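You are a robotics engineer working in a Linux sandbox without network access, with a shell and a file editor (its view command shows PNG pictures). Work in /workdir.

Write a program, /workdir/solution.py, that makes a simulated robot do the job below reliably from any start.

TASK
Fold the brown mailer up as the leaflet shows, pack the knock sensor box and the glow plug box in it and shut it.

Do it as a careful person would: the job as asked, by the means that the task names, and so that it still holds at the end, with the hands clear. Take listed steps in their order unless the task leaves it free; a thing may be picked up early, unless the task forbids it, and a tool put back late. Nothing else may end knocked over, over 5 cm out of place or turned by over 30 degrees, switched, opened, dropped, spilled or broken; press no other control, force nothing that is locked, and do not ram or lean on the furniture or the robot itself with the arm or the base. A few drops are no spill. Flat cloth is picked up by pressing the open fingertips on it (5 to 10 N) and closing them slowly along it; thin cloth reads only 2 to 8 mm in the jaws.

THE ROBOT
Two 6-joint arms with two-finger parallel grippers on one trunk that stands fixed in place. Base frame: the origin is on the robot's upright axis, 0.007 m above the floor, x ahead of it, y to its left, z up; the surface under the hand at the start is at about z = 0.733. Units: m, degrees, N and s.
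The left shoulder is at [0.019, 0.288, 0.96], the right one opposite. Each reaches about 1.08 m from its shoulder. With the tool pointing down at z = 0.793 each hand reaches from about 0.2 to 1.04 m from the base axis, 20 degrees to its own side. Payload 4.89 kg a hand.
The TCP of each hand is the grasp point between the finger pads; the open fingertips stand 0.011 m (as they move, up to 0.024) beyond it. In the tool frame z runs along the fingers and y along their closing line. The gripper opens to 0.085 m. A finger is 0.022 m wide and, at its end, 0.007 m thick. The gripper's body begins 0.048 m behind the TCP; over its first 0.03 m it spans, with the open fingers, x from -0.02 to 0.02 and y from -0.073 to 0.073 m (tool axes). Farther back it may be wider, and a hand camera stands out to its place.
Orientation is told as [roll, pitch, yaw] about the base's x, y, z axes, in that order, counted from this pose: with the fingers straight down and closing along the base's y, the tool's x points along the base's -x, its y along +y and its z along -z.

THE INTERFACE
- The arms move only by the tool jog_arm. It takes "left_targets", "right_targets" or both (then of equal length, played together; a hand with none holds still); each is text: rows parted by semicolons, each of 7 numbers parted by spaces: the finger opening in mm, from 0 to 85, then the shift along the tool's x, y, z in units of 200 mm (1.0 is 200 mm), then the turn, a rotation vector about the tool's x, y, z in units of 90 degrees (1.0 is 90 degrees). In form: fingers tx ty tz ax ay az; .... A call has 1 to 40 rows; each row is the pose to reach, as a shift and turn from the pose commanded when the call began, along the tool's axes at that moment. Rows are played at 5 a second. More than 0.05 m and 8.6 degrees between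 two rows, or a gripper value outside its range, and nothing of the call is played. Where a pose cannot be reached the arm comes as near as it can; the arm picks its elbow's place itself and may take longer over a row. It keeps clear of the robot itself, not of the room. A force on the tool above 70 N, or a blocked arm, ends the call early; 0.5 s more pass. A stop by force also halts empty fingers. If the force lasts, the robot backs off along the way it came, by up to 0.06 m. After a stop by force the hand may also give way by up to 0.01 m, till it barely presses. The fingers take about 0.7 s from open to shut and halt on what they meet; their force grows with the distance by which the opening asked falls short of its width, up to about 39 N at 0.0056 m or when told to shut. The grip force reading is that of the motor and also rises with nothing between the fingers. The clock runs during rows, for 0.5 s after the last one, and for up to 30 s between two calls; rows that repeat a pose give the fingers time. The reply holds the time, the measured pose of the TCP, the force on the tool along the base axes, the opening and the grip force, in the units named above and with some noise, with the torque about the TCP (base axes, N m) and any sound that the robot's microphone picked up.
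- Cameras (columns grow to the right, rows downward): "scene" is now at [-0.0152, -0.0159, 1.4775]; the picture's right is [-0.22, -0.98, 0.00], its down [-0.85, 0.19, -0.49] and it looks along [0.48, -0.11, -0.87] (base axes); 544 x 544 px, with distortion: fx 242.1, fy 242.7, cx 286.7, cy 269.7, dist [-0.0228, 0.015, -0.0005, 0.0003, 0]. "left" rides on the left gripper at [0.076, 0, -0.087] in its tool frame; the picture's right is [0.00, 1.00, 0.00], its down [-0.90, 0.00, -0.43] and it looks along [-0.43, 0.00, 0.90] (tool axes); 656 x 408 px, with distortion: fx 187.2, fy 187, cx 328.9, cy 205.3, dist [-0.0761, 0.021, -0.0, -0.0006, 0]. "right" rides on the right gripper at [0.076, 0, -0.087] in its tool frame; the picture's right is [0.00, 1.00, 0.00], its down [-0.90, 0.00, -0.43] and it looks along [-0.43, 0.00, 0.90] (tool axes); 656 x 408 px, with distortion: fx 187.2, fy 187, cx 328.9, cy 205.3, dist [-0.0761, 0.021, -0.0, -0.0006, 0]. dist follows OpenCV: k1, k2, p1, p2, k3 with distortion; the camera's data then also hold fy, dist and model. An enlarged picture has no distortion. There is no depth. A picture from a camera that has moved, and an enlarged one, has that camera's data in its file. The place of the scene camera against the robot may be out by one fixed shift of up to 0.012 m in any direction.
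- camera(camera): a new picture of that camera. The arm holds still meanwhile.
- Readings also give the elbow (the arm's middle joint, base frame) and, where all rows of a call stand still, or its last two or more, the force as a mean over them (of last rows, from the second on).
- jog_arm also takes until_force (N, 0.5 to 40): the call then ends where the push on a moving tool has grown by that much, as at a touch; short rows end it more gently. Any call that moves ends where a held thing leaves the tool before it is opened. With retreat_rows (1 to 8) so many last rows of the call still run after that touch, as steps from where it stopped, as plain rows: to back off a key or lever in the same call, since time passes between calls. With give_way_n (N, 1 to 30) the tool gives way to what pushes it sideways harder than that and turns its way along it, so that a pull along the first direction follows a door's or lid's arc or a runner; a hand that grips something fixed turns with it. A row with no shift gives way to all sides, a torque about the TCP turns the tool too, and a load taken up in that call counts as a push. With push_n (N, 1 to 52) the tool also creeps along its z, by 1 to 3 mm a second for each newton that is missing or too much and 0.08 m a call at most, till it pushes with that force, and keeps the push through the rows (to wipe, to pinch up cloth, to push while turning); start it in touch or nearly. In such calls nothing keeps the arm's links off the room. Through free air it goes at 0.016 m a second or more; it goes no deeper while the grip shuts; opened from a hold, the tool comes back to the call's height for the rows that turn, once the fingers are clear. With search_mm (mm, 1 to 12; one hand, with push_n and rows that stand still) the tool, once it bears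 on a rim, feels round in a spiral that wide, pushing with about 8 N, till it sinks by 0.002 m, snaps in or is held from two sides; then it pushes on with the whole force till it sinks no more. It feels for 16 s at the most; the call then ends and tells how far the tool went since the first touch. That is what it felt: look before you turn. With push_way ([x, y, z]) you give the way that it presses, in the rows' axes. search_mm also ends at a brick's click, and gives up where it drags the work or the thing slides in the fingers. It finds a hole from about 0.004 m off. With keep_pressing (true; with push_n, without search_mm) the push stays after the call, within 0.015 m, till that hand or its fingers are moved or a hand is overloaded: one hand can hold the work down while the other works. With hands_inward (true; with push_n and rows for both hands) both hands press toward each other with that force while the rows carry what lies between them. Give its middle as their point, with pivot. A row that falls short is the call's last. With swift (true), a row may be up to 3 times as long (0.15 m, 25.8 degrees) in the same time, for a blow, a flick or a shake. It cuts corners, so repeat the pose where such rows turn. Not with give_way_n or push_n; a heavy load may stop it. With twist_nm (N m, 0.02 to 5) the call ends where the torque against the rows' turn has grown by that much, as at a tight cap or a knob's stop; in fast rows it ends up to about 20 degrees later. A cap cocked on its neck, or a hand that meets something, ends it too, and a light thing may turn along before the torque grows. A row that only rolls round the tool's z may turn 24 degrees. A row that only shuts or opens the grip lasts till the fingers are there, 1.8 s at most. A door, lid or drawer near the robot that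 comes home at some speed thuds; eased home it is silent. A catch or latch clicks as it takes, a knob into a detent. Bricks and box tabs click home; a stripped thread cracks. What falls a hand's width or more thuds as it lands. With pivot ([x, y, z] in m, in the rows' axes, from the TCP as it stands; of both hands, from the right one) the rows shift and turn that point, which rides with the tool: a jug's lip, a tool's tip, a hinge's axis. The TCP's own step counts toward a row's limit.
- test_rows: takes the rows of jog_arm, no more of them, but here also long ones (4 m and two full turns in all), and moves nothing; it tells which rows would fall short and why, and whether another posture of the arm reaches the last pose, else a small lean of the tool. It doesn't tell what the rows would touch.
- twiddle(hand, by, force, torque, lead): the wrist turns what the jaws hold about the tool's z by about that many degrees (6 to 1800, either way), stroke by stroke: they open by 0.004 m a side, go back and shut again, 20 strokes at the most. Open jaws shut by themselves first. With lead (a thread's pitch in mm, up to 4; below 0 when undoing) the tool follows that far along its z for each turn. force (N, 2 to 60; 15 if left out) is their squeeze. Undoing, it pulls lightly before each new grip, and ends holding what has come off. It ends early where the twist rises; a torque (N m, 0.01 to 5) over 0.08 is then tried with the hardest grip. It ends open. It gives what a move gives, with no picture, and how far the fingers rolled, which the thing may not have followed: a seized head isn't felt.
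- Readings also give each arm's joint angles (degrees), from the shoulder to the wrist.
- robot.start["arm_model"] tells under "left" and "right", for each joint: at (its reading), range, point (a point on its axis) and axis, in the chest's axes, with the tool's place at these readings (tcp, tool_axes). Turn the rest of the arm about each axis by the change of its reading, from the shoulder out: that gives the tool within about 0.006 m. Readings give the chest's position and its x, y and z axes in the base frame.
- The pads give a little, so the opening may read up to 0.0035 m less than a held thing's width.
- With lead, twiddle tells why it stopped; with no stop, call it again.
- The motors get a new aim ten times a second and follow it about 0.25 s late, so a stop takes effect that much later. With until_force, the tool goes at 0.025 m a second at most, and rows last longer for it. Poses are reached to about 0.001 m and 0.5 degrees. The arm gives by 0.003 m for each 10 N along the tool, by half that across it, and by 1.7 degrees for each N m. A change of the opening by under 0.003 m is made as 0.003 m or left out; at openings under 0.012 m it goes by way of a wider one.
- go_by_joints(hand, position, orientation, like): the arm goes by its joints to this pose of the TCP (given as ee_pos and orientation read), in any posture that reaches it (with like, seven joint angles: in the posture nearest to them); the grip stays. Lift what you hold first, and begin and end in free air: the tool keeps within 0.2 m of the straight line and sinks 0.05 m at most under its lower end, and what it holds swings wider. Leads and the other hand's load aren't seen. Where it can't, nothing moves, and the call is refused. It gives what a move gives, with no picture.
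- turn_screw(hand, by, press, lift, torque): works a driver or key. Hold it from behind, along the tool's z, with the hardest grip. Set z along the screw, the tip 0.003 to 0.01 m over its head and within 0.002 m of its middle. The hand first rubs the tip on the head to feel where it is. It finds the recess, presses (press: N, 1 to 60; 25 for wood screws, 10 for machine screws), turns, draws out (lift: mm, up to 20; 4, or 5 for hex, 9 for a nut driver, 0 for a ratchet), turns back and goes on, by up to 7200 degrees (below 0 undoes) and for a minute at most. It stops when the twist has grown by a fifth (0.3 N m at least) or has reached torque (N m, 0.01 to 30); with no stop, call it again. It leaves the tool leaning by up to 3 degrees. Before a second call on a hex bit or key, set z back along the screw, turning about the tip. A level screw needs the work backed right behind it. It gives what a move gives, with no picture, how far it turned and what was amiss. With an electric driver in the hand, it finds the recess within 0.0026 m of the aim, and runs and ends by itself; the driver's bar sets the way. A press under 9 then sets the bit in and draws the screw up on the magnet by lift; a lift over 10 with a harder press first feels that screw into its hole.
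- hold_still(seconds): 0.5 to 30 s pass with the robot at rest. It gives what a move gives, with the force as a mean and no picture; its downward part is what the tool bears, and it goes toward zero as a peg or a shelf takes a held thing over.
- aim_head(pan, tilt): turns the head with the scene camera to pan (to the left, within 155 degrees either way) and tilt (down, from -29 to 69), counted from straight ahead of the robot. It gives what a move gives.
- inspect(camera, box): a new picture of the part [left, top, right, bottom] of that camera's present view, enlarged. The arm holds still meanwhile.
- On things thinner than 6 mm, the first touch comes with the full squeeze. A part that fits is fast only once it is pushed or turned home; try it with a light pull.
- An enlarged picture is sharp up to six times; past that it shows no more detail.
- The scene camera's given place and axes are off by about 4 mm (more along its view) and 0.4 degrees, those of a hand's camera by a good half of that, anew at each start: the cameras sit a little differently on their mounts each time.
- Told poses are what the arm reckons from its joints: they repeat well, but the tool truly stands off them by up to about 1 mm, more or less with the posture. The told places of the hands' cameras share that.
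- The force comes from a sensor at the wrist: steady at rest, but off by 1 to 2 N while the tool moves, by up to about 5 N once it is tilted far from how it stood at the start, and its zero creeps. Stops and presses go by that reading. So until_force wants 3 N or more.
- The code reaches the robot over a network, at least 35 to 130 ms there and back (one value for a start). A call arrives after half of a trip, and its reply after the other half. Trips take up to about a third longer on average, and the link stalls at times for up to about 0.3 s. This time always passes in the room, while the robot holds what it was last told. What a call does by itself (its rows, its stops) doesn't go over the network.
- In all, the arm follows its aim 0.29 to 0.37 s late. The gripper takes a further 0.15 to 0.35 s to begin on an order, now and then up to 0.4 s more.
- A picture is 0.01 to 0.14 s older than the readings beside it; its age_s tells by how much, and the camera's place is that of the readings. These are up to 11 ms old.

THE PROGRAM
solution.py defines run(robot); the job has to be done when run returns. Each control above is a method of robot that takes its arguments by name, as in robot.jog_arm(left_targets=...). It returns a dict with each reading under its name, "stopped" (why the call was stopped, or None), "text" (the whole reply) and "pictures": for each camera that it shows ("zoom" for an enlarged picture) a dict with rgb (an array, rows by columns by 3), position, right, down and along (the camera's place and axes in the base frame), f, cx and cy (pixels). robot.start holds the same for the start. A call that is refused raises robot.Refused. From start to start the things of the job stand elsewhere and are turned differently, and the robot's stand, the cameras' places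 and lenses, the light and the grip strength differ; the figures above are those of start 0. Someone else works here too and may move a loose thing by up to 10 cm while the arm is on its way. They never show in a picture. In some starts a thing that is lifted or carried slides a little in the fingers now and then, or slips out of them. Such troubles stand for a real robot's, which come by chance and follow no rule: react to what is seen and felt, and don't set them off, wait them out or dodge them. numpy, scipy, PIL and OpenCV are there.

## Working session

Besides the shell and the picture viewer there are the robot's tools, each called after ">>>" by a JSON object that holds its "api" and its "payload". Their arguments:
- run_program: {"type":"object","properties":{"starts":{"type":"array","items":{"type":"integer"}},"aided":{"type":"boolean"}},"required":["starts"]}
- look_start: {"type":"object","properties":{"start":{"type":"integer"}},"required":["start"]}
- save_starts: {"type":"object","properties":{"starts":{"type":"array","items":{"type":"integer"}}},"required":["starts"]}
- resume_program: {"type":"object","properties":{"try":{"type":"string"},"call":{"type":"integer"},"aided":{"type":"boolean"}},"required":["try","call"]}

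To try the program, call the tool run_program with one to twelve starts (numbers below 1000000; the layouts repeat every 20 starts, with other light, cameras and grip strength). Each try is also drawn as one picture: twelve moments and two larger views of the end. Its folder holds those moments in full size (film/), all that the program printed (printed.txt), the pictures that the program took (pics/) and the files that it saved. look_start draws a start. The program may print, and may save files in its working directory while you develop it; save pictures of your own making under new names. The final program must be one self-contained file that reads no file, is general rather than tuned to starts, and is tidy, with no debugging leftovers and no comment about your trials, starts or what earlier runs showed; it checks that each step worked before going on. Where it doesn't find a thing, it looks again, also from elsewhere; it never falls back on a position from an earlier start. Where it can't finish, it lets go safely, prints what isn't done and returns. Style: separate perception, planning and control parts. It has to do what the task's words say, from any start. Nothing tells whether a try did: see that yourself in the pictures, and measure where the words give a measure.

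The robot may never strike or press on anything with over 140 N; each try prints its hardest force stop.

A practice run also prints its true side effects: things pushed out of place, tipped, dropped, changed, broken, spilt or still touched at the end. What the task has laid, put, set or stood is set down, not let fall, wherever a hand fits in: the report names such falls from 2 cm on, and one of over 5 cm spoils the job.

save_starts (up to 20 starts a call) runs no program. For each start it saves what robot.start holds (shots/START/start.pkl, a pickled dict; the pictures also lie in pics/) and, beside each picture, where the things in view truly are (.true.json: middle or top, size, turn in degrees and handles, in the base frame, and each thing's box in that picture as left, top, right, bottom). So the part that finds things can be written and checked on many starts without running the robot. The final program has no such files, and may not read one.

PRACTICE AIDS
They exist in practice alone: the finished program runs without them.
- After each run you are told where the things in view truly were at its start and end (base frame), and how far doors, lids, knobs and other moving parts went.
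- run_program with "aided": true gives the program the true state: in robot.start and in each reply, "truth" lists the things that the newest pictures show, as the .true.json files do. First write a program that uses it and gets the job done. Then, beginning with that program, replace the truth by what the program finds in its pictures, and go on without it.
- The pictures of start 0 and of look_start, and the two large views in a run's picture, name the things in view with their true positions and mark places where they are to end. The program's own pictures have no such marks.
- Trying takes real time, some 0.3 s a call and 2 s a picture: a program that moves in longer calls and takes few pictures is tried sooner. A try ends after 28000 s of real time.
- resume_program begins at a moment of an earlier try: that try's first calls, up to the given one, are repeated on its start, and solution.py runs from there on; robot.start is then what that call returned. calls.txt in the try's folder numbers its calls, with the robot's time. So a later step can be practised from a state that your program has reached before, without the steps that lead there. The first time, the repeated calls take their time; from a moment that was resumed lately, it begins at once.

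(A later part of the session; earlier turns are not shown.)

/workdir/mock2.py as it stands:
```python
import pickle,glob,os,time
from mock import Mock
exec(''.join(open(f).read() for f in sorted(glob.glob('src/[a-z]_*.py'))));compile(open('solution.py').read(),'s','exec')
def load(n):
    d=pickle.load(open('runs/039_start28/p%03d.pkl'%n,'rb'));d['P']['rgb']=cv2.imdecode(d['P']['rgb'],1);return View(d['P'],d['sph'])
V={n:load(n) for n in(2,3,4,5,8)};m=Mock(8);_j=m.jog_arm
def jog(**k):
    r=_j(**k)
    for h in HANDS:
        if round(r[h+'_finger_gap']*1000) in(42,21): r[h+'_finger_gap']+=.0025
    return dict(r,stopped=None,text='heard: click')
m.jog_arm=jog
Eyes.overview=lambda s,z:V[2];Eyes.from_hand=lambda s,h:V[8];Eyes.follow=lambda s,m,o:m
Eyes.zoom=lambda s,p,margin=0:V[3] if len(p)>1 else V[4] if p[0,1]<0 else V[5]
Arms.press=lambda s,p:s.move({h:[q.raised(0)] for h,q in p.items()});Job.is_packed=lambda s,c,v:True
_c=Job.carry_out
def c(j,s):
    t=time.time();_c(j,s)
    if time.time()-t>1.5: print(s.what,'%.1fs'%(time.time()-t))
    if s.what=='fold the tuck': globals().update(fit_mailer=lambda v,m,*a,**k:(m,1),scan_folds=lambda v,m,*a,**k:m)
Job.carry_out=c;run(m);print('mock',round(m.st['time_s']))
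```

```bash
cd /workdir && cat src/d_arms.py && cat mk.sh logs.sh dev/hook.py
```

```text
# =============================================================================================
# Control: the arms
# =============================================================================================

def rows_through(start, paths, step, turn):
    """Splits the hands' paths, which are run side by side, into rows of at most this step and turn."""
    rows = []
    for index in range(max(map(len, paths.values()))):
        end = {hand: path[min(index, len(path) - 1)] for hand, path in paths.items()}
        spins = {hand: Rotation.from_matrix(start[hand].axes.T @ end[hand].axes).as_rotvec(degrees=True) for hand in end}
        count = max(max(np.linalg.norm(end[hand].tcp - start[hand].tcp) / step, np.linalg.norm(spins[hand]) / turn)
                    for hand in end)
        for share in np.linspace(0, 1, max(1, int(np.ceil(count - 1e-6))) + 1)[1:]:
            rows.append({hand: Pose(start[hand].tcp + share * (end[hand].tcp - start[hand].tcp),
                                    start[hand].axes @ rot(spins[hand], share),
                                    start[hand].gap + share * (end[hand].gap - start[hand].gap)) for hand in end})
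        start = end
    return rows


class Arms:
    """Moves the hands along paths of poses and keeps the latest readings."""

    JOINT_GIVE = np.diag([0.47, 0.43, 0, 0.28, 0.07, -0.37, 0])     # mm per N and square metre of lever
    TOOL_GIVE = 0.27                                                # mm per N

    def __init__(self, robot):
        self.robot, self.reading, self.heard = robot, robot.start, ""
        self.model = robot.start["arm_model"]
        self.aim = {hand: self.pose(hand) for hand in HANDS}

    def call(self, control, **arguments):
        try:
            reply = getattr(self.robot, control)(**arguments)
        except self.robot.Refused as refusal:
            raise Trouble(f"{control} was refused: {refusal}") from refusal
        if "left_ee_pos" in reply:
            self.reading = reply
        self.heard += " ".join(re.findall("^heard.*", reply["text"], re.MULTILINE))
        return reply

    def pose(self, hand):
        turn = Rotation.from_euler("xyz", self.reading[hand + "_orientation"], degrees=True)
        return Pose(1000 * vec(*self.reading[hand + "_ee_pos"]), turn.as_matrix() @ tool(180),
                    1000 * self.reading[hand + "_finger_gap"])

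    def push(self, hand):
        """The force that the hand exerts."""
        return -vec(*self.reading.get(hand + "_mean force", self.reading[hand + "_wrist_force"]))

    def joints(self, hand):
        return joint_axes(self.model[hand], self.reading[hand + "_joint angles"])

    def spheres(self):
        covers = []
        for hand in HANDS:
            points, axes, _ = self.joints(hand)
            covers.append(arm_spheres(1000 * (points + self.reading["chest position"]), axes, self.pose(hand)))
        return np.vstack(covers)

    def give(self, hand, push):
        """How far the aim has to lie beyond the hand for it to push like this."""
        points, axes, tcp = self.joints(hand)
        levers = np.cross(axes, tcp - points)
        return levers.T @ self.JOINT_GIVE @ levers @ push + self.TOOL_GIVE * push

    def targets(self, rows):
        def line(aim, row):
            spin = Rotation.from_matrix(aim.axes.T @ row.axes).as_rotvec(degrees=True)
            numbers = np.clip(row.gap, 0, 85), *(row.tcp - aim.tcp) @ aim.axes / 200, *spin / 90
            return " ".join(f"{number:.5f}" for number in numbers)

        return {hand + "_targets": ";".join(line(self.aim[hand], row[hand]) for row in rows) for hand in rows[0]}

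    def move(self, paths, step=40, turn=8, wait=0, **options):
        """Runs a path for each hand named, then waits so many rows. True if until_force ended it."""
        aims = {hand: [pose.shifted(self.give(hand, pose.push)) for pose in path] for hand, path in paths.items()}
        rows = rows_through(self.aim, aims, step, turn)
        rows += rows[-1:] * wait
        while rows:
            reply = self.call("jog_arm", **self.targets(rows[:40]), **options)
            if not reply["stopped"] and "out of reach" not in reply["text"]:
                self.aim.update(rows[:40][-1])
                rows = rows[40:]
                continue
            number = re.search(r"row (\d+)", reply["text"])
            played = min(int(number.group(1)) if number else 0, len(rows) - 1)
            rows = [{**self.aim, **row} for row in rows[played:]]
            self.aim = {hand: self.pose(hand).opened(rows[0][hand].gap) for hand in HANDS}
            if reply["stopped"] == "touch":
                return True
            if "left the tool" not in reply["text"]:
                raise Trouble(f"the arm stopped: {reply['stopped'] or 'out of reach'}")
        for hand in HANDS:
            off = np.linalg.norm(self.pose(hand).tcp - self.aim[hand].tcp)
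            if np.linalg.norm(self.push(hand)) < 3.5 and off > (0.7 if wait or hand not in paths else 2.2):
                self.aim[hand] = self.pose(hand).opened(self.aim[hand].gap)
        return False

    def press(self, poses):
        """Sets the hands down from just above these poses and trims their push by the wrist sensors."""
        self.move({hand: [pose.raised(8)] for hand, pose in poses.items()}, step=25)
        wanted = {hand: pose.push + self.push(hand) for hand, pose in poses.items()}
        if max(np.linalg.norm(self.push(hand)) for hand in poses) > 8:
            raise Trouble("a hand met something on its way down")
        self.move({hand: [pose.raised(0), pose] for hand, pose in poses.items()}, step=8, wait=2)
        for _ in range(5):
            lack = {hand: wanted[hand] - self.push(hand) for hand in poses}
            if max(abs(force[2]) for force in lack.values()) < 3:
                return
            self.move({hand: [self.aim[hand]._replace(push=1.1 * np.clip(force, -12, 12))]
                       for hand, force in lack.items()}, wait=2)
        raise Trouble("a hand found nothing to press on")

    def rest(self, seconds):
        self.call("hold_still", seconds=seconds)
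# sh mk.sh [stop-step-prefix] [state file] [extra.py]
{ cat src/[a-z]_*.py; echo; echo "STOP='$1'"; echo "STATE='$([ -n "$2" ] && cat $2)'"; cat dev/hook.py $3; } > solution.py; python3 mock2.py || { echo 'syntax error here' > solution.py; echo BUILD FAILED; }
date; for d in $(ls -d runs/*|tail -${1:-1}); do echo "== $d"; cat $d/log.txt | sed 's/  */ /g; s/\[ /[/g; s/ \]/]/g' | grep -E "${2:-.}"; tail -8 $d/printed.txt; done

# ---------------------------------------------------------------- dev hook
import time,pickle,json,os
np.set_printoptions(precision=1,suppress=True,linewidth=200)
class D: T={};n=0;seen={};new=set();t0=time.time();frame=None;keep=True
def out(*a,files=('log.txt','all.txt')):
    for n in files:
        with open(n,'a') as f: print(*a,file=f)
def _note(r):
    D.new=set()
    for t in r.get('truth') or []: D.T[t['name']]=t;D.new.add(t['name'])
def true_frame():
    m=D.T['brown mailer'];yaw=m['yaw'];M=rot(EZ,yaw)[:2,:2]
    P={'back wall':(0,56.5),'front wall':(0,-56.5),'left outer wall':(-88.2,0),'right outer wall':(88.2,0)}
    A=[(0,0)];B=[vec(*m['centre'][:2])*1000]
    for n in D.new:
        if n[13:] in P: A.append(P[n[13:]]);B.append(vec(*D.T[n]['pivot'][:2])*1000)
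    o=(np.array(B)-np.array(A,float)@M.T).mean(0);num=den=0
    for n in D.new:
        k=n[13:];t=D.T[n]
        for key in('centre','pivot'):
            if key not in t or not n.startswith('brown'): continue
            q=M.T@(vec(*t[key][:2])*1000-o)
            if k.endswith(('er wall','wall top')): num+=q[0]*q[1];den+=q[0]**2
            if k in('back wall','front wall','lid','tuck flap'): num-=q[0]*q[1];den+=q[1]**2
    return Frame((*o,m['foot_top_z'][0]*1000),wrap(yaw+np.degrees(num/(den+3000))+90)-90)
def true_folds():
    return {n[13:].replace('wall top','rim').replace('lid wing','wing').replace('tuck flap','tuck'):t['now'] for n,t in D.T.items() if n.startswith('brown') and 'now' in t}
_call=Arms.call;_init=Arms.__init__
def call(s,control,**k):
    r=_call(s,control,**k);D.n+=1;_note(r)
    extra=[l for l in r['text'].split('\n') if l and not l.startswith(('left_','right_','chest','head ','time_s','left joints allow','right joints allow'))]
    if extra and control in('jog_arm','hold_still','go_by_joints'): out('   >> #%d'%D.n,[e[:100] for e in extra])
    if control in('camera','inspect') and D.keep:
        P=dict(next(iter(r['pictures'].values())));P['rgb']=cv2.imencode('.png',P['rgb'])[1]
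        pickle.dump(dict(P=P,cam=k['camera'],sph=s.spheres(),T=dict(D.T),new=D.new),open('p%03d.pkl'%D.n,'wb'))
    return r
def init(s,robot):
    if 'arm_model' not in robot.start: robot.start['arm_model']=AM
    _init(s,robot);_note(robot.start);D.arms=s
Arms.call=call;Arms.__init__=init
def log(tag='',files=('all.txt',)):
    s=D.arms;t='';F=true_frame() if D.T else D.frame
    if F is None: return out(tag,'#%d'%D.n,files=files)
    for h in HANDS:
        p,f=s.pose(h).tip(),-s.push(h)@F.axes;o=D.seen.get(h)
        if o is None or np.abs(p-o[0]).max()>.8 or np.abs(f-o[1]).max()>2.5:
            D.seen[h]=(p,f)
            if p[2]<F.origin[2]+230: t+=' %s(%.0f %.0f %.1f)'%(h[0].upper(),*F.to_local(p))
            t+=('F(%.0f %.0f %.0f)'%tuple(f) if np.abs(f).max()>1.5 else '')
    if D.T:
        for k,v in [(''.join(w[0] for w in n.split()),a) for n,a in sorted(true_folds().items())]+[('x',F.origin[0]),('y',F.origin[1]),('yaw',F.yaw),('tilt',D.T['brown mailer']['tilt'])]:
            if abs(v-D.seen.get(k,0))>=1.5: D.seen[k]=v;t+=' %s=%.0f'%(k,v)
    out(tag,'#%d'%D.n+t,files=files)
AM={'left': {'at': [1.32, 18.45, 0.0, 80.21, 98.67, 90.07, 1.37], 'point': [[0.06, 0.42, 0.0], [0.0568, 0.282, 0.0], [0.0568, 0.282, 0.0], [0.1943, 0.4099, 0.4032], [0.5817, 0.401, 0.3441], [0.5788, 0.274, 0.3441], [0.6788, 0.2719, 0.2442]], 'axis': [[0.0, 0.0, -1.0], [0.023, 0.9997, 0.0], [0.0, 0.0, 0.0], [0.023, 0.9997, 0.0], [-0.023, -0.9997, 0.0], [0.9997, -0.023, 0.0002], [-0.0002, -0.0013, 1.0]], 'tcp': [0.6788, 0.2721, 0.1021]}, 'right': {'at': [10.01, 13.51, 0.0, 86.82, 100.34, 89.99, 10.02], 'point': [[0.06, -0.42, 0.0], [0.036, -0.2841, 0.0], [0.036, -0.2841, 0.0], [0.1566, -0.3958, 0.4132], [0.5363, -0.3288, 0.3429], [0.5142, -0.2037, 0.3429], [0.6127, -0.1863, 0.2429]], 'axis':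 [[0.0, 0.0, 1.0], [-0.1739, 0.9848, 0.0], [0.0, 0.0, 0.0], [-0.1739, 0.9848, 0.0], [0.1739, -0.9848, 0.0], [-0.9848, -0.1739, -0.0001], [0.0001, 0.0002, -1.0]], 'tcp': [0.6127, -0.1863, 0.1009]}}
AM={h:{k:np.array(v) for k,v in m.items()} for h,m in AM.items()}

import sys,zlib,base64,builtins
_move=Arms.move;_follow=Eyes.follow;_fit=fit_mailer;_carry_out=Job.carry_out;_jinit=Job.__init__;_steps=Job.steps
def move(s,*a,**k):
    f=sys._getframe(1)
    while f.f_code.co_name in('go','pinch'): f=f.f_back
    try: return _move(s,*a,**k)
    finally:
        D.frame=D.job.mailer and D.job.mailer.frame;log('  '+f.f_code.co_name)
def fit_mailer(*a,**k):
    r=_fit(*a,**k);D.q=r[1];return r
def follow(s,*a):
    m=_follow(s,*a);t='q%.2f'%D.q;ab=lambda n:''.join(w[0] for w in n.split())
    if D.T:
        F=true_frame();T=true_folds();t+=' (%.1f %.1f %.1f|%.1f)'%(*F.to_local(m.frame.origin),wrap(m.frame.yaw-F.yaw))
        t+=''.join(' %s %.0f/%.0f'%(ab(n),m.folds.get(n,0),v) for n,v in T.items() if abs(m.folds.get(n,0)-v)>5)
    else:
        t+=' (%.0f %.0f|%.0f)'%(*m.frame.origin[:2],m.frame.yaw)+''.join(' %s%.0f'%(ab(n),m.folds[n]) for n in a[1])
    D.look=t;out('  look #%d'%D.n,t,files=('all.txt',));return m
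def print(*a,file=None):
    builtins.print(*a,file=file)
    if file is None: out('!!#%d'%D.n,*a)
def carry_out(j,step):
    if STOP and step.what.startswith(STOP): raise SystemExit
    m=j.mailer;b=j.bench
    st=dict(what=step.what,n=D.n,off=j.eyes.offset,m=m and (m.frame.origin,m.frame.yaw,m.folds),holds=j.holds,aim={h:tuple(p) for h,p in j.arms.aim.items()},b=b and (b.inside.astype('i2'),b.room.astype('i2')),T=D.T)
    open('state%03d'%D.n,'wb').write(base64.b64encode(zlib.compress(pickle.dumps(st))))
    out('>',step.what,files=('all.txt',));n=D.n;_carry_out(j,step)
    T=true_folds();out('#%d'%n,step.what.replace('the ',''),'t%.0f'%j.arms.reading['time_s'],'='+','.join('%.0f'%T.get(k,999) for k in step.folds) if T and step.folds else '',D.look)
def jinit(j,robot):
    D.job=j
    if STATE:
        st=D.st=pickle.loads(zlib.decompress(base64.b64decode(STATE)));D.n=st['n'];D.T=st['T'] if robot.start.get('truth') else {}
    _jinit(j,robot)
    if STATE:
        j.eyes.offset=st['off'];j.mailer=Mailer(Frame(*st['m'][:2]),st['m'][2]);j.holds=st['holds'];j.arms.aim={h:Pose(*p) for h,p in st['aim'].items()}
        if st['b']: j.bench=object.__new__(Bench);j.bench.grid=Grid((620,0),(460,600),3);j.bench.inside,j.bench.room=st['b']
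def steps(j):
    L=list(_steps(j));return L[[s.what for s in L].index(D.st['what']):] if STATE else L
Arms.move=move;Eyes.follow=follow;Job.carry_out=carry_out;Job.__init__=jinit;Job.steps=steps
```

```bash
cd /workdir && cat src/e_job.py
```

```text
# =============================================================================================
# Control: the steps of the job
# =============================================================================================

BENCH_LEVEL = 735     # a first guess; the true level is found by touch
SET_TIME = 6          # seconds for which a crease is held over-bent, so that it springs back less
TRIES = 4

# folds: the angles at which a step leaves its panels, once they have sprung back.
Step = namedtuple("Step", "what action folds", defaults=[{}])


class Job:
    """Carries the steps out and checks each one."""

    def __init__(self, robot):
        self.arms = Arms(robot)
        self.eyes = Eyes(self.arms)
        self.mailer = self.bench = None
        self.holds = {}

    def steps(self):
        def both(name, angle):
            return {f"{hand} {name}": angle for hand in HANDS}

        yield Step("find the blank", self.survey)
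        yield Step("find the bench's height", self.feel_bench)
        yield Step("lay the blank square", partial(self.lay_square, True))
        yield Step("lift the front wall", self.lift_front, {"front wall": 44})
        yield Step("fold the front wall up", self.fold_front, {"front wall": 95, **both("front ear", -44)})
        yield Step("lift the tuck", self.lift_tuck, {"tuck": 44})
        yield Step("lift the back wall", self.lift_back, {"back wall": 54, "tuck": 46, "lid": 0})
        yield Step("fold the back wall up", self.fold_back, {"back wall": 93, "lid": -40, **both("back ear", -44)})
        yield Step("make room for the sides", partial(self.lay_square, False))
        for hand in ("right", "left"):
            for end, name in ((-1, f"{hand} front ear"), (1, f"{hand} back ear")):
                yield Step(f"fold the {name} in", partial(self.fold_ear, hand, end), {name: 86})
        for hand in HANDS:
            outer, rim, inner = (f"{hand} {name}" for name in ("outer wall", "rim", "inner wall"))
            yield Step(f"lift the {inner}", partial(self.lift_inner, hand), {inner: 34})
            yield Step(f"lift the {outer}", partial(self.lift_outer, hand), {outer: 47, inner: 27})
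            yield Step(f"roll the {inner} over", partial(self.roll_side, hand), {outer: 90, rim: 92, inner: 88})
        for carton in CARTONS:
            yield Step(f"pack the {carton.name}", partial(self.pack, carton))
        for hand in ("right", "left"):
            yield Step(f"fold the {hand} wing in", partial(self.fold_wing, hand), {f"{hand} wing": 100})
        yield Step("fold the tuck", self.fold_tuck, {"lid": -15, "tuck": 58})
        yield Step("shut the lid", self.shut_lid)

    def carry_out(self, step):
        for _ in range(TRIES):
            try:
                step.action()
                self.stand_by()
                before = {name: self.mailer.folds.get(name, 0) for name in step.folds}
                self.look(self.mailer.folded(step.folds), before)
                finished = True
            except Trouble as trouble:
                print(f"Trying to {step.what}: {trouble}.")
                self.let_go()
                if self.mailer:
                    self.look(self.mailer, step.folds)
                finished = bool(step.folds)
            if finished and all(abs(self.mailer.folds[name] - angle) < 22 for name, angle in step.folds.items()):
                return
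        raise Trouble(f"{TRIES} tries to {step.what} failed")

    # ---- What the steps share ----

    def look(self, expected=None, other_folds=None):
        arguments = expected or self.mailer, other_folds or {}
        try:
            self.mailer = self.eyes.follow(*arguments)
        except Trouble:
            self.let_go()
            self.park()
            self.mailer = self.eyes.follow(*arguments)

    def go(self, hand, *path, limit=None, **options):
        """Moves one hand; with a limit, it must not end up pushing harder than that."""
        touched = self.arms.move({hand: path}, **options)
        if limit and np.linalg.norm(self.arms.push(hand)) > limit:
            raise Trouble(f"the {hand} hand is caught")
        return touched

    def park(self):
        self.arms.move({hand: [pose] for hand, pose in PARKED.items()})

    def stand_by(self):
        """Takes the hands that hold nothing up and aside."""
        paths = {}
        for hand in set(HANDS) - set(self.holds):
            here, there = self.arms.aim[hand], standby(self.mailer.frame, hand)
            if np.linalg.norm(here.tcp - there.tcp) > 25:
                paths[hand] = [here.raised(max(0, there.tcp[2] - here.tcp[2] - 60)), there]
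        if paths:
            self.arms.move(paths)

    def let_go(self):
        """Frees both hands, wherever they are."""
        self.holds = {}
        if not self.mailer:
            return
        for hand in sorted(HANDS, key=lambda hand: -self.arms.pose(hand).tcp[2]):
            here = self.arms.pose(hand)
            here = here.opened(min(85, here.gap + 25) if here.gap > 1 else 0)
            if np.linalg.norm(here.tcp - standby(self.mailer.frame, hand).tcp) > 25:
                try:
                    self.go(hand, *[here] * 5, here.drawn_back(70), step=20)
                except Trouble as trouble:
                    print(f"Letting go: {trouble}.")
        self.stand_by()

    def hold(self, worker, kind):
        """Has the other hand press the mailer down; returns the poses for the worker."""
        side = Side(self.mailer, worker)
        if self.holds.get(side.holder) != kind:
            for hand in HANDS:
                if hand == side.holder or kind != "on the rim":
                    self.release(hand)
            pose = side.at(*HOLDS[kind])
            self.go(side.holder, pose.raised(135 - side.place_of(pose)[2]))
            self.arms.press({side.holder: pose})
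            self.holds[side.holder] = kind
            self.look()
            if self.mailer.frame.apart(side.mailer.frame) > 10:
                raise Trouble("the mailer has moved")
        return Side(self.mailer, worker)

    def release(self, hand):
        kind = self.holds.pop(hand, None)
        if kind:
            here = self.arms.pose(hand).opened(70 if kind == "by the tuck" else 0)
            self.go(hand, *[here] * (5 if here.gap else 1), here.raised(3), here.drawn_back(120), step=25)
            self.go(hand, standby(self.mailer.frame, hand))
        if kind == "by the tuck":
            self.look(self.mailer.folded({"lid": -20, "tuck": 25}), {"lid": 0, "tuck": 0})

    def pinch(self, hand, *path, step=10):
        self.go(hand, *path, step=step, wait=4)
        self.check_pinch(hand)

    def check_pinch(self, hand):
        if not 1 < self.arms.pose(hand).gap < 7:
            raise Trouble(f"the {hand} hand has no card between its fingers")

    # ---- Finding the blank and laying it square ----

    def correct(self, shift):
        self.eyes.offset = self.eyes.offset + shift
        self.mailer = self.mailer._replace(frame=self.mailer.frame.shifted(shift))

    def survey(self):
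        """Finds the blank, and corrects the head's camera by two opposite views from a hand."""
        self.park()
        self.mailer = seen = self.eyes.find_blank(BENCH_LEVEL)
        middle = seen.frame.to_base(MIDDLE)
        hand = "left" if middle[1] > 0 else "right"
        above = Pose(vec(min(middle[0], 720), middle[1], middle[2] + 280), tool(180), 85)
        middles = []
        for camera in (90, 270):
            self.go(hand, above, above._replace(axes=tool(camera)), wait=2)
            mailer, share = fit_mailer(self.eyes.from_hand(hand), seen, free_height=True)
            if share < 0.7:
                raise Trouble("the blank is not where it was")
            middles.append(mailer.frame.to_base(MIDDLE))
        self.stand_by()
        self.look()
        if self.mailer.frame.apart(seen.frame) > 2:
            raise Trouble("the blank has moved")
        self.correct(np.mean(middles, axis=0) - middle)

    def feel_bench(self):
        spot = self.mailer.frame.to_base((0, 20, CARD))
        hand, touch = "left" if spot[1] > 0 else "right", fingertip_on(spot)
        self.go(hand, touch.raised(60))
        self.arms.press({hand: touch})
        self.correct((self.arms.pose(hand).tcp[2] - touch.tcp[2] + 0.3) * EZ)

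    def find_carton(self, carton):
        frame = self.eyes.find_carton(carton, self.mailer.frame.to_base(MIDDLE))
        for shift in (vec(0, 0, 0), vec(-130, 0, 120)):
            if not frame:
                self.arms.move({hand: [pose.shifted(shift)] for hand, pose in PARKED.items()})
                frame = self.eyes.find_carton(carton, self.mailer.frame.to_base(MIDDLE))
        if not frame:
            raise Trouble(f"the {carton.name} is not to be seen")
        return frame

    def lay_square(self, flat):
        """Slides the mailer to a good site with two fingertips, after setting aside any box in the way."""
        for _ in range(9):
            if not self.bench:
                self.park()
            cartons = {carton: self.find_carton(carton) for carton in CARTONS}
            if not self.bench:
                self.bench = Bench(self.eyes.overview(self.mailer.frame.origin[2]), self.mailer, cartons)
            site = choose_site(self.mailer.frame, self.bench, flat)
            if self.set_aside(cartons, site or self.mailer.frame, flat):
                self.look()
            if not site:
                return
            self.slide(site, flat)
        raise Trouble("the mailer does not follow the fingers")

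    def set_aside(self, cartons, site, flat):
        """Moves the boxes that are in the way; tells whether there were any."""
        clearance, moved = work_clearance(self.mailer, site, self.bench, flat), False
        for carton, frame in cartons.items():
            if self.bench.grid.read(clearance, frame.to_base(footprint(carton))).min() <= 0:
                side = Side(Mailer(site, {}), "right" if site.to_local(frame.origin)[0] > 0 else "left")
                taken = [cartons[each].origin for each in cartons if each != carton]
                spot = free_spot(carton, frame, side.worker, self.bench, clearance, taken)
                if spot:
                    self.carry(side, carton, frame, side.round_carton(carton, spot, 0))
                    self.stand_by()
                    cartons[carton], moved = spot, True
        return moved

    def slide(self, site, flat):
        start = self.mailer.frame
        frames = [frame for frame in slide_frames(start, site, 1.1) if abs(frame.yaw - start.yaw) <= 60]
        paths = plan_slide(frames, self.bench, flat)
        self.arms.move({hand: [path[0].raised(110)] for hand, path in paths.items()})
        self.arms.press({hand: path[0] for hand, path in paths.items()})
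        self.look()
        if self.mailer.frame.apart(start) > 10:
            raise Trouble("the mailer has moved")
        self.arms.move(paths, step=5, until_force=25)
        reached = np.argmin(sum(np.linalg.norm([pose.tcp for pose in path] - self.arms.pose(hand).tcp, axis=1)
                                for hand, path in paths.items()))
        self.mailer = self.mailer._replace(frame=frames[round(reached / 1.1)])
        self.arms.move({hand: [self.arms.pose(hand).opened(0).raised(20)] for hand in HANDS}, step=10)
        self.stand_by()
        self.look()

    # ---- The boxes ----

    def pick(self, side, carton, frame):
        """Grips a box across its width; returns the pose of the grip."""
        for _ in range(TRIES):
            self.go(side.worker, side.round_carton(carton, frame, carton.width + 25).raised(110))
            expected, frame = frame, self.eyes.carton_at(carton, frame.origin)
            if not frame or frame.apart(expected, 0) < 8:
                break
        if not frame:
            raise Trouble(f"the {carton.name} is not where it was")
        grip = side.round_carton(carton, frame, carton.width + 25)
        self.go(side.worker, grip.raised(20))
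        if self.go(side.worker, grip, step=5, until_force=8):
            raise Trouble(f"a finger came down on the {carton.name}")
        for width in (carton.width, carton.height):
            self.go(side.worker, grip.opened(width - 3), wait=5)
            if abs(self.arms.pose(side.worker).gap - width) < 2:
                return grip.opened(width - 3)
        raise Trouble(f"the {carton.name} is not between the fingers")

    def carry(self, side, carton, frame, goal):
        hand = side.worker
        self.stand_by()
        grip = self.pick(side, carton, frame)
        goal = goal.opened(grip.gap)
        for pose in side.carry_route(grip, goal):
            self.go(hand, pose, step=25, limit=12)
            if self.arms.pose(hand).gap < grip.gap + 1:
                raise Trouble(f"the {carton.name} slipped out")
        self.go(hand, goal, step=4, until_force=5)
        free = self.arms.aim[hand].opened(grip.gap + 8)
        self.go(hand, *[free] * 5, free.raised(110), step=20)

    def is_packed(self, carton, view):
        floor = self.mailer.frame.origin[2] + CARD
        places = [self.mailer.frame.to_local(place) for _, place in ink_patches(view, carton, floor)]
        return any(abs(x) < 75 and abs(y) < 55 for x, y, _ in places)

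    def pack(self, carton):
        for hand in HANDS:
            self.release(hand)
        self.look()
        frame = self.eyes.find_carton(carton, self.mailer.frame.origin)
        if not frame or abs(self.mailer.frame.to_local(frame.origin)).max() < HALF_X:
            self.go("right", Side(self.mailer, "right").in_berth(carton, 85).raised(150), wait=1)
            if self.is_packed(carton, self.eyes.from_hand("right")):
                return
            self.stand_by()
            frame = self.find_carton(carton)
        side = Side(self.mailer, "right" if self.mailer.frame.to_local(frame.origin)[0] > 0 else "left")
        self.carry(side, carton, frame, side.in_berth(carton, 0))
        if not self.is_packed(carton, self.eyes.from_hand(side.worker)):
            raise Trouble(f"the {carton.name} is not to be seen in the mailer")

    # ---- The front and back walls ----

    def lift_edge(self, side, edge):
        hand, end = side.worker, edge.crease + edge.length * edge.outward

        def finger(tip, push):
            return side.at(tip, edge.axes, 0, edge.finger_edge, push)

        beside = finger(end + 9 * edge.outward, -3 * EZ)
        self.go(hand, beside.raised(110), beside.raised(8), beside, wait=1, limit=20)
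        felt = side.place_of(self.arms.pose(hand), edge.finger_edge)
        end[2] = max(felt[2], 0.5)
        self.go(hand, finger(end, -10 * edge.outward - 2.5 * EZ), step=5, wait=2)
        felt = side.place_of(self.arms.pose(hand), edge.finger_edge)
        arc = side.edge_arc(edge, end + ((felt - end) @ edge.outward - edge.length) * edge.outward)
        self.go(hand, *arc, arc[-1], arc[-1], side.moved(arc[-1], 30 * edge.outward + 14 * EZ))

    def lift_front(self):
        self.lift_edge(self.hold("right", "for the front"), FRONT_EDGE)

    def fold_front(self):
        side = self.hold("right", "for the front")
        on_wall = side.on_front_wall
        before = side.moved(on_wall(0, 68), 20 * EZ)
        self.go(side.worker, before.raised(70), before, limit=15)
        self.go(side.worker, on_wall(60, 30), on_wall(80, 45), *map(on_wall, range(90, 141, 10)),
                on_wall(150, push=(0, 4, -11)), on_wall(166, push=(0, 3, -18)), step=12)
        self.arms.rest(SET_TIME)
        self.go(side.worker, *map(on_wall, range(150, 69, -20)), on_wall(70).raised(40), step=20)

    def hold_for_back(self):
        worker = "left" if beyond_reach("right", self.mailer.frame.to_base((0, 330, 0))) else "right"
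        return self.hold(worker, "for the back")

    def lift_tuck(self):
        self.lift_edge(self.hold_for_back(), TUCK_EDGE)

    def lift_back(self):
        side = self.hold_for_back()
        hand, wall = side.worker, self.mailer.folds.get("back wall", 0)
        astride = side.moved(side.round_tuck(wall, 90, 60), 21 * EY)
        self.go(hand, astride.raised(60), wait=1)
        self.pinch(hand, astride, side.round_tuck(wall, 90, 30), side.round_tuck(wall, 90))
        self.go(hand, *[side.round_tuck(angle, 90 + 0.4 * angle) for angle in np.linspace(wall, 100, 11)], step=20)
        self.check_pinch(hand)
        self.arms.rest(3)
        free = side.round_tuck(55, 95, 50)
        self.go(hand, *[side.round_tuck(angle, angle + 40) for angle in (85, 70, 55)], free, free, free,
                free.opened(85).drawn_back(60))

    def fold_back(self):
        """Over-bends the back wall by a wing of the lid, which meanwhile bends the other way."""
        side = self.hold_for_back()
        hand, wing = side.worker, side.round_wing
        path = side.gather_wing()
        self.go(hand, path[0], wait=1)
        self.pinch(hand, *path[1:], wing(90, 0), step=20)
        self.go(hand, *[wing(wall, lid, push=(0, -5, -10)) for wall, lid in ((92, -8), (95, -16), (100, -28), (110, -45))],
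                step=8, turn=3, wait=2)
        self.check_pinch(hand)
        self.release(side.holder)
        bends = ((120, -52, 11), (130, -58, 11), (140, -64, 11), (150, -69, 14), (160, -74, 18), (170, -80, 22))
        self.go(hand, *[wing(wall, lid, push=-push * EZ) for wall, lid, push in bends], step=10)
        self.arms.rest(SET_TIME)
        self.go(hand, wing(150, -68), wing(130, -56), wing(110, -44), wing(95, -35), step=20)
        free = wing(95, -35, 60)
        self.go(hand, free, free, free, free.drawn_back(60), free.drawn_back(60).raised(60))

    # ---- The ears and the side walls ----

    def fold_ear(self, hand, end):
        side = self.hold(hand, "between the walls")
        on_ear = partial(side.on_ear, end)
        behind = side.moved(on_ear(-58), 4 * end * EY)
        self.go(hand, side.moved(behind, (40, 0, 110)), side.moved(behind, (40, 0, 20)), behind, limit=14)
        for last in (0, 50, 100, 150):
            self.go(hand, *map(on_ear, range(last - 50, last + 1, 10)), step=10, wait=1, limit=16)
        self.arms.rest(SET_TIME - 1)
        self.go(hand, *map(on_ear, range(135, 59, -15)), side.moved(on_ear(60), (50, 0, 80)))

    def lift_inner(self, hand):
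        self.lift_edge(self.hold(hand, "between the walls"), SIDE_EDGE)

    def lift_outer(self, hand):
        side = self.hold(hand, "between the walls")
        grip, wall = side.round_inner_wall, self.mailer.folds.get(f"{hand} outer wall", 0)
        astride = side.moved(grip(wall, 70), (28, 0, -5.5))
        self.go(hand, astride.raised(60), wait=1)
        self.pinch(hand, astride, grip(wall, 30), grip(wall))
        self.go(hand, *map(grip, np.linspace(wall, 90, 12)))
        self.check_pinch(hand)
        self.arms.rest(3)
        free = grip(45, 50)
        self.go(hand, grip(75), grip(60), grip(45), free, free, free, free.raised(50))

    def roll_side(self, hand):
        """Sweeps the inner wall over the ears, then presses the rim down till the tabs click into the base."""
        side = self.hold(hand, "between the walls")
        astride, seating = side.astride_side, side.seating_side
        self.arms.heard = ""
        self.go(hand, astride(190, 140), astride(190, 85), limit=12)
        self.go(hand, astride(140, 95), astride(100, 105), astride(70, 105), astride(52, 92), astride(42, 72),
                astride(40, 52, 54), step=10, wait=1)
        self.go(hand, astride(44, 36, 46), astride(60, 29, 30), astride(69, 28, 21), step=3, wait=1)
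        self.go(hand, astride(69, 30, 21, 35), turn=6, wait=1)
        self.go(hand, seating(17, 0), seating(17, 45), step=3, wait=8)
        for gap in (13, 0, 17, 13, 0, 17, 13, 0):
            self.go(hand, seating(gap, 48), wait=8)
            if gap == 0 and "click" in self.arms.heard:
                break
        self.go(hand, seating(0, -10), *[astride(55, 22, 60, 35)] * 4, astride(55, 110, 60, 35))

    # ---- The lid ----

    def hold_tuck(self, worker):
        """Has the other hand hold the lid upright by its tuck; returns the poses for the worker."""
        holder = other(worker)
        if self.holds.get(holder) != "by the tuck":
            self.hold(holder, "on the rim")
            side = Side(self.mailer, worker)
            slope = 90 + self.mailer.folds["lid"]
            astride = side.holding_tuck(slope + (90 - slope) / 4, 90, 85, 12)
            self.go(holder, self.arms.aim[holder].raised(70), astride.raised(90), astride, limit=12)
            self.pinch(holder, side.holding_tuck(slope + (90 - slope) * 0.6, 90, 40), side.holding_tuck(90, 90))
            self.go(holder, side.holding_tuck(90, 90)._replace(push=-15 * EZ), wait=2)
            self.holds[holder] = "by the tuck"
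            self.mailer = self.mailer.folded({"lid": 0, "tuck": 0})
            self.release(worker)
        return Side(self.mailer, worker)

    def fold_wing(self, hand):
        side = self.hold_tuck(hand)
        on_wing = side.on_wing
        self.go(hand, side.moved(on_wing(-20), (60, 0, 0)), on_wing(-20), limit=12)
        for last in (30, 80, 130):
            self.go(hand, *map(on_wing, range(last - 40, last + 1, 10)), step=10, wait=1, limit=20)
        self.go(hand, *map(on_wing, range(140, 171, 10)), on_wing(172, 4 * EY))
        self.arms.rest(SET_TIME)
        self.go(hand, *map(on_wing, range(150, 74, -15)), side.moved(on_wing(75), (70, 0, 30)))

    def fold_tuck(self):
        self.hold_tuck("left")
        self.hold("right", "on the rim")
        tuck = Side(self.mailer, "left").holding_tuck
        self.go("right", tuck(90, 90), tuck(80, 105), tuck(65, 115), tuck(50, 125), tuck(35, 140), step=12, turn=6)
        self.check_pinch("right")
        self.arms.rest(3)
        self.go("right", tuck(50, 140), tuck(65, 140), tuck(80, 145), tuck(90, 148), step=12, turn=6, wait=2)
        free = tuck(80, 140, 70)
        self.go("right", tuck(80, 140), free, free, free, free.drawn_back(70))
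        del self.holds["right"]

    def shut_lid(self):
        hand = "right"
        side = self.hold(hand, "on the rim")
        self.go(hand, side.at((200, 60, 260), ACROSS), side.at((0, 140, 260), ACROSS), side.at((0, 140, 145), ACROSS), limit=12)
        self.go(hand, *[side.on_lid(opening, 27) for opening in range(90, 19, -10)], step=12, limit=25)
        self.arms.rest(3)
        self.go(hand, *[side.on_lid(opening, 27) for opening in range(30, 61, 10)], side.on_lid(60, 27).raised(45), step=15)
        self.mailer = self.mailer.folded({"lid": 42})
        above = side.astride_tuck(50, 45)
        self.go(hand, above.raised(55), above.raised(55), above.raised(15), step=15, wait=1)
        self.go(hand, side.astride_tuck(50, 50), side.astride_tuck(44, 58), step=5, wait=1, limit=12)
        self.go(hand, *[side.astride_tuck(42, tuck) for tuck in (60, 70, 80, 90, 100, 108)], step=4, wait=3)
        self.go(hand, *[side.astride_tuck(opening, 108) for opening in (36, 30, 25)], step=4, wait=2, limit=25)
        self.go(hand, side.on_lid(25, 42, -15, 70), side.on_lid(22, 35, 0, 70), step=4, wait=1)
        self.go(hand, *[side.on_lid(opening, 30, 0, 70) for opening in (15, 8, 3)], step=4, wait=1, limit=25)
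        home = side.on_lid(0, 30, 0, 70)
        self.go(hand, home._replace(push=-8 * EZ), step=2, wait=2)
        self.arms.rest(SET_TIME)
        self.go(hand, home.raised(5), home.raised(100), step=15)
        self.mailer = self.mailer.folded({"lid": 90, "tuck": 90, "left wing": 90, "right wing": 90})
        self.release(side.holder)
        self.go(hand, side.at((190, 0, 130), leaning(30, 0)), wait=2)
        view = self.eyes.from_hand(hand)
        seen, _ = fit_mailer(view, scan_folds(view, self.mailer, {"lid": 42, "tuck": 58}), {"lid": 15, "tuck": 15})
        self.mailer = self.mailer.folded(seen.folds)
        if seen.folds["lid"] < 82:
            raise Trouble("the lid stands open")


def run(robot):
    job = Job(robot)
    steps = list(job.steps())
    try:
        while steps:
            job.carry_out(steps[0])
            del steps[0]
        print("The mailer is folded, packed and shut.")
    except Trouble as trouble:
        print(f"Stopped: {trouble}. Not done: {'; '.join(step.what for step in steps)}.")
    try:
        job.let_go()
        job.park()
    except Trouble as trouble:
        print(f"The hands are not parked: {trouble}.")
```

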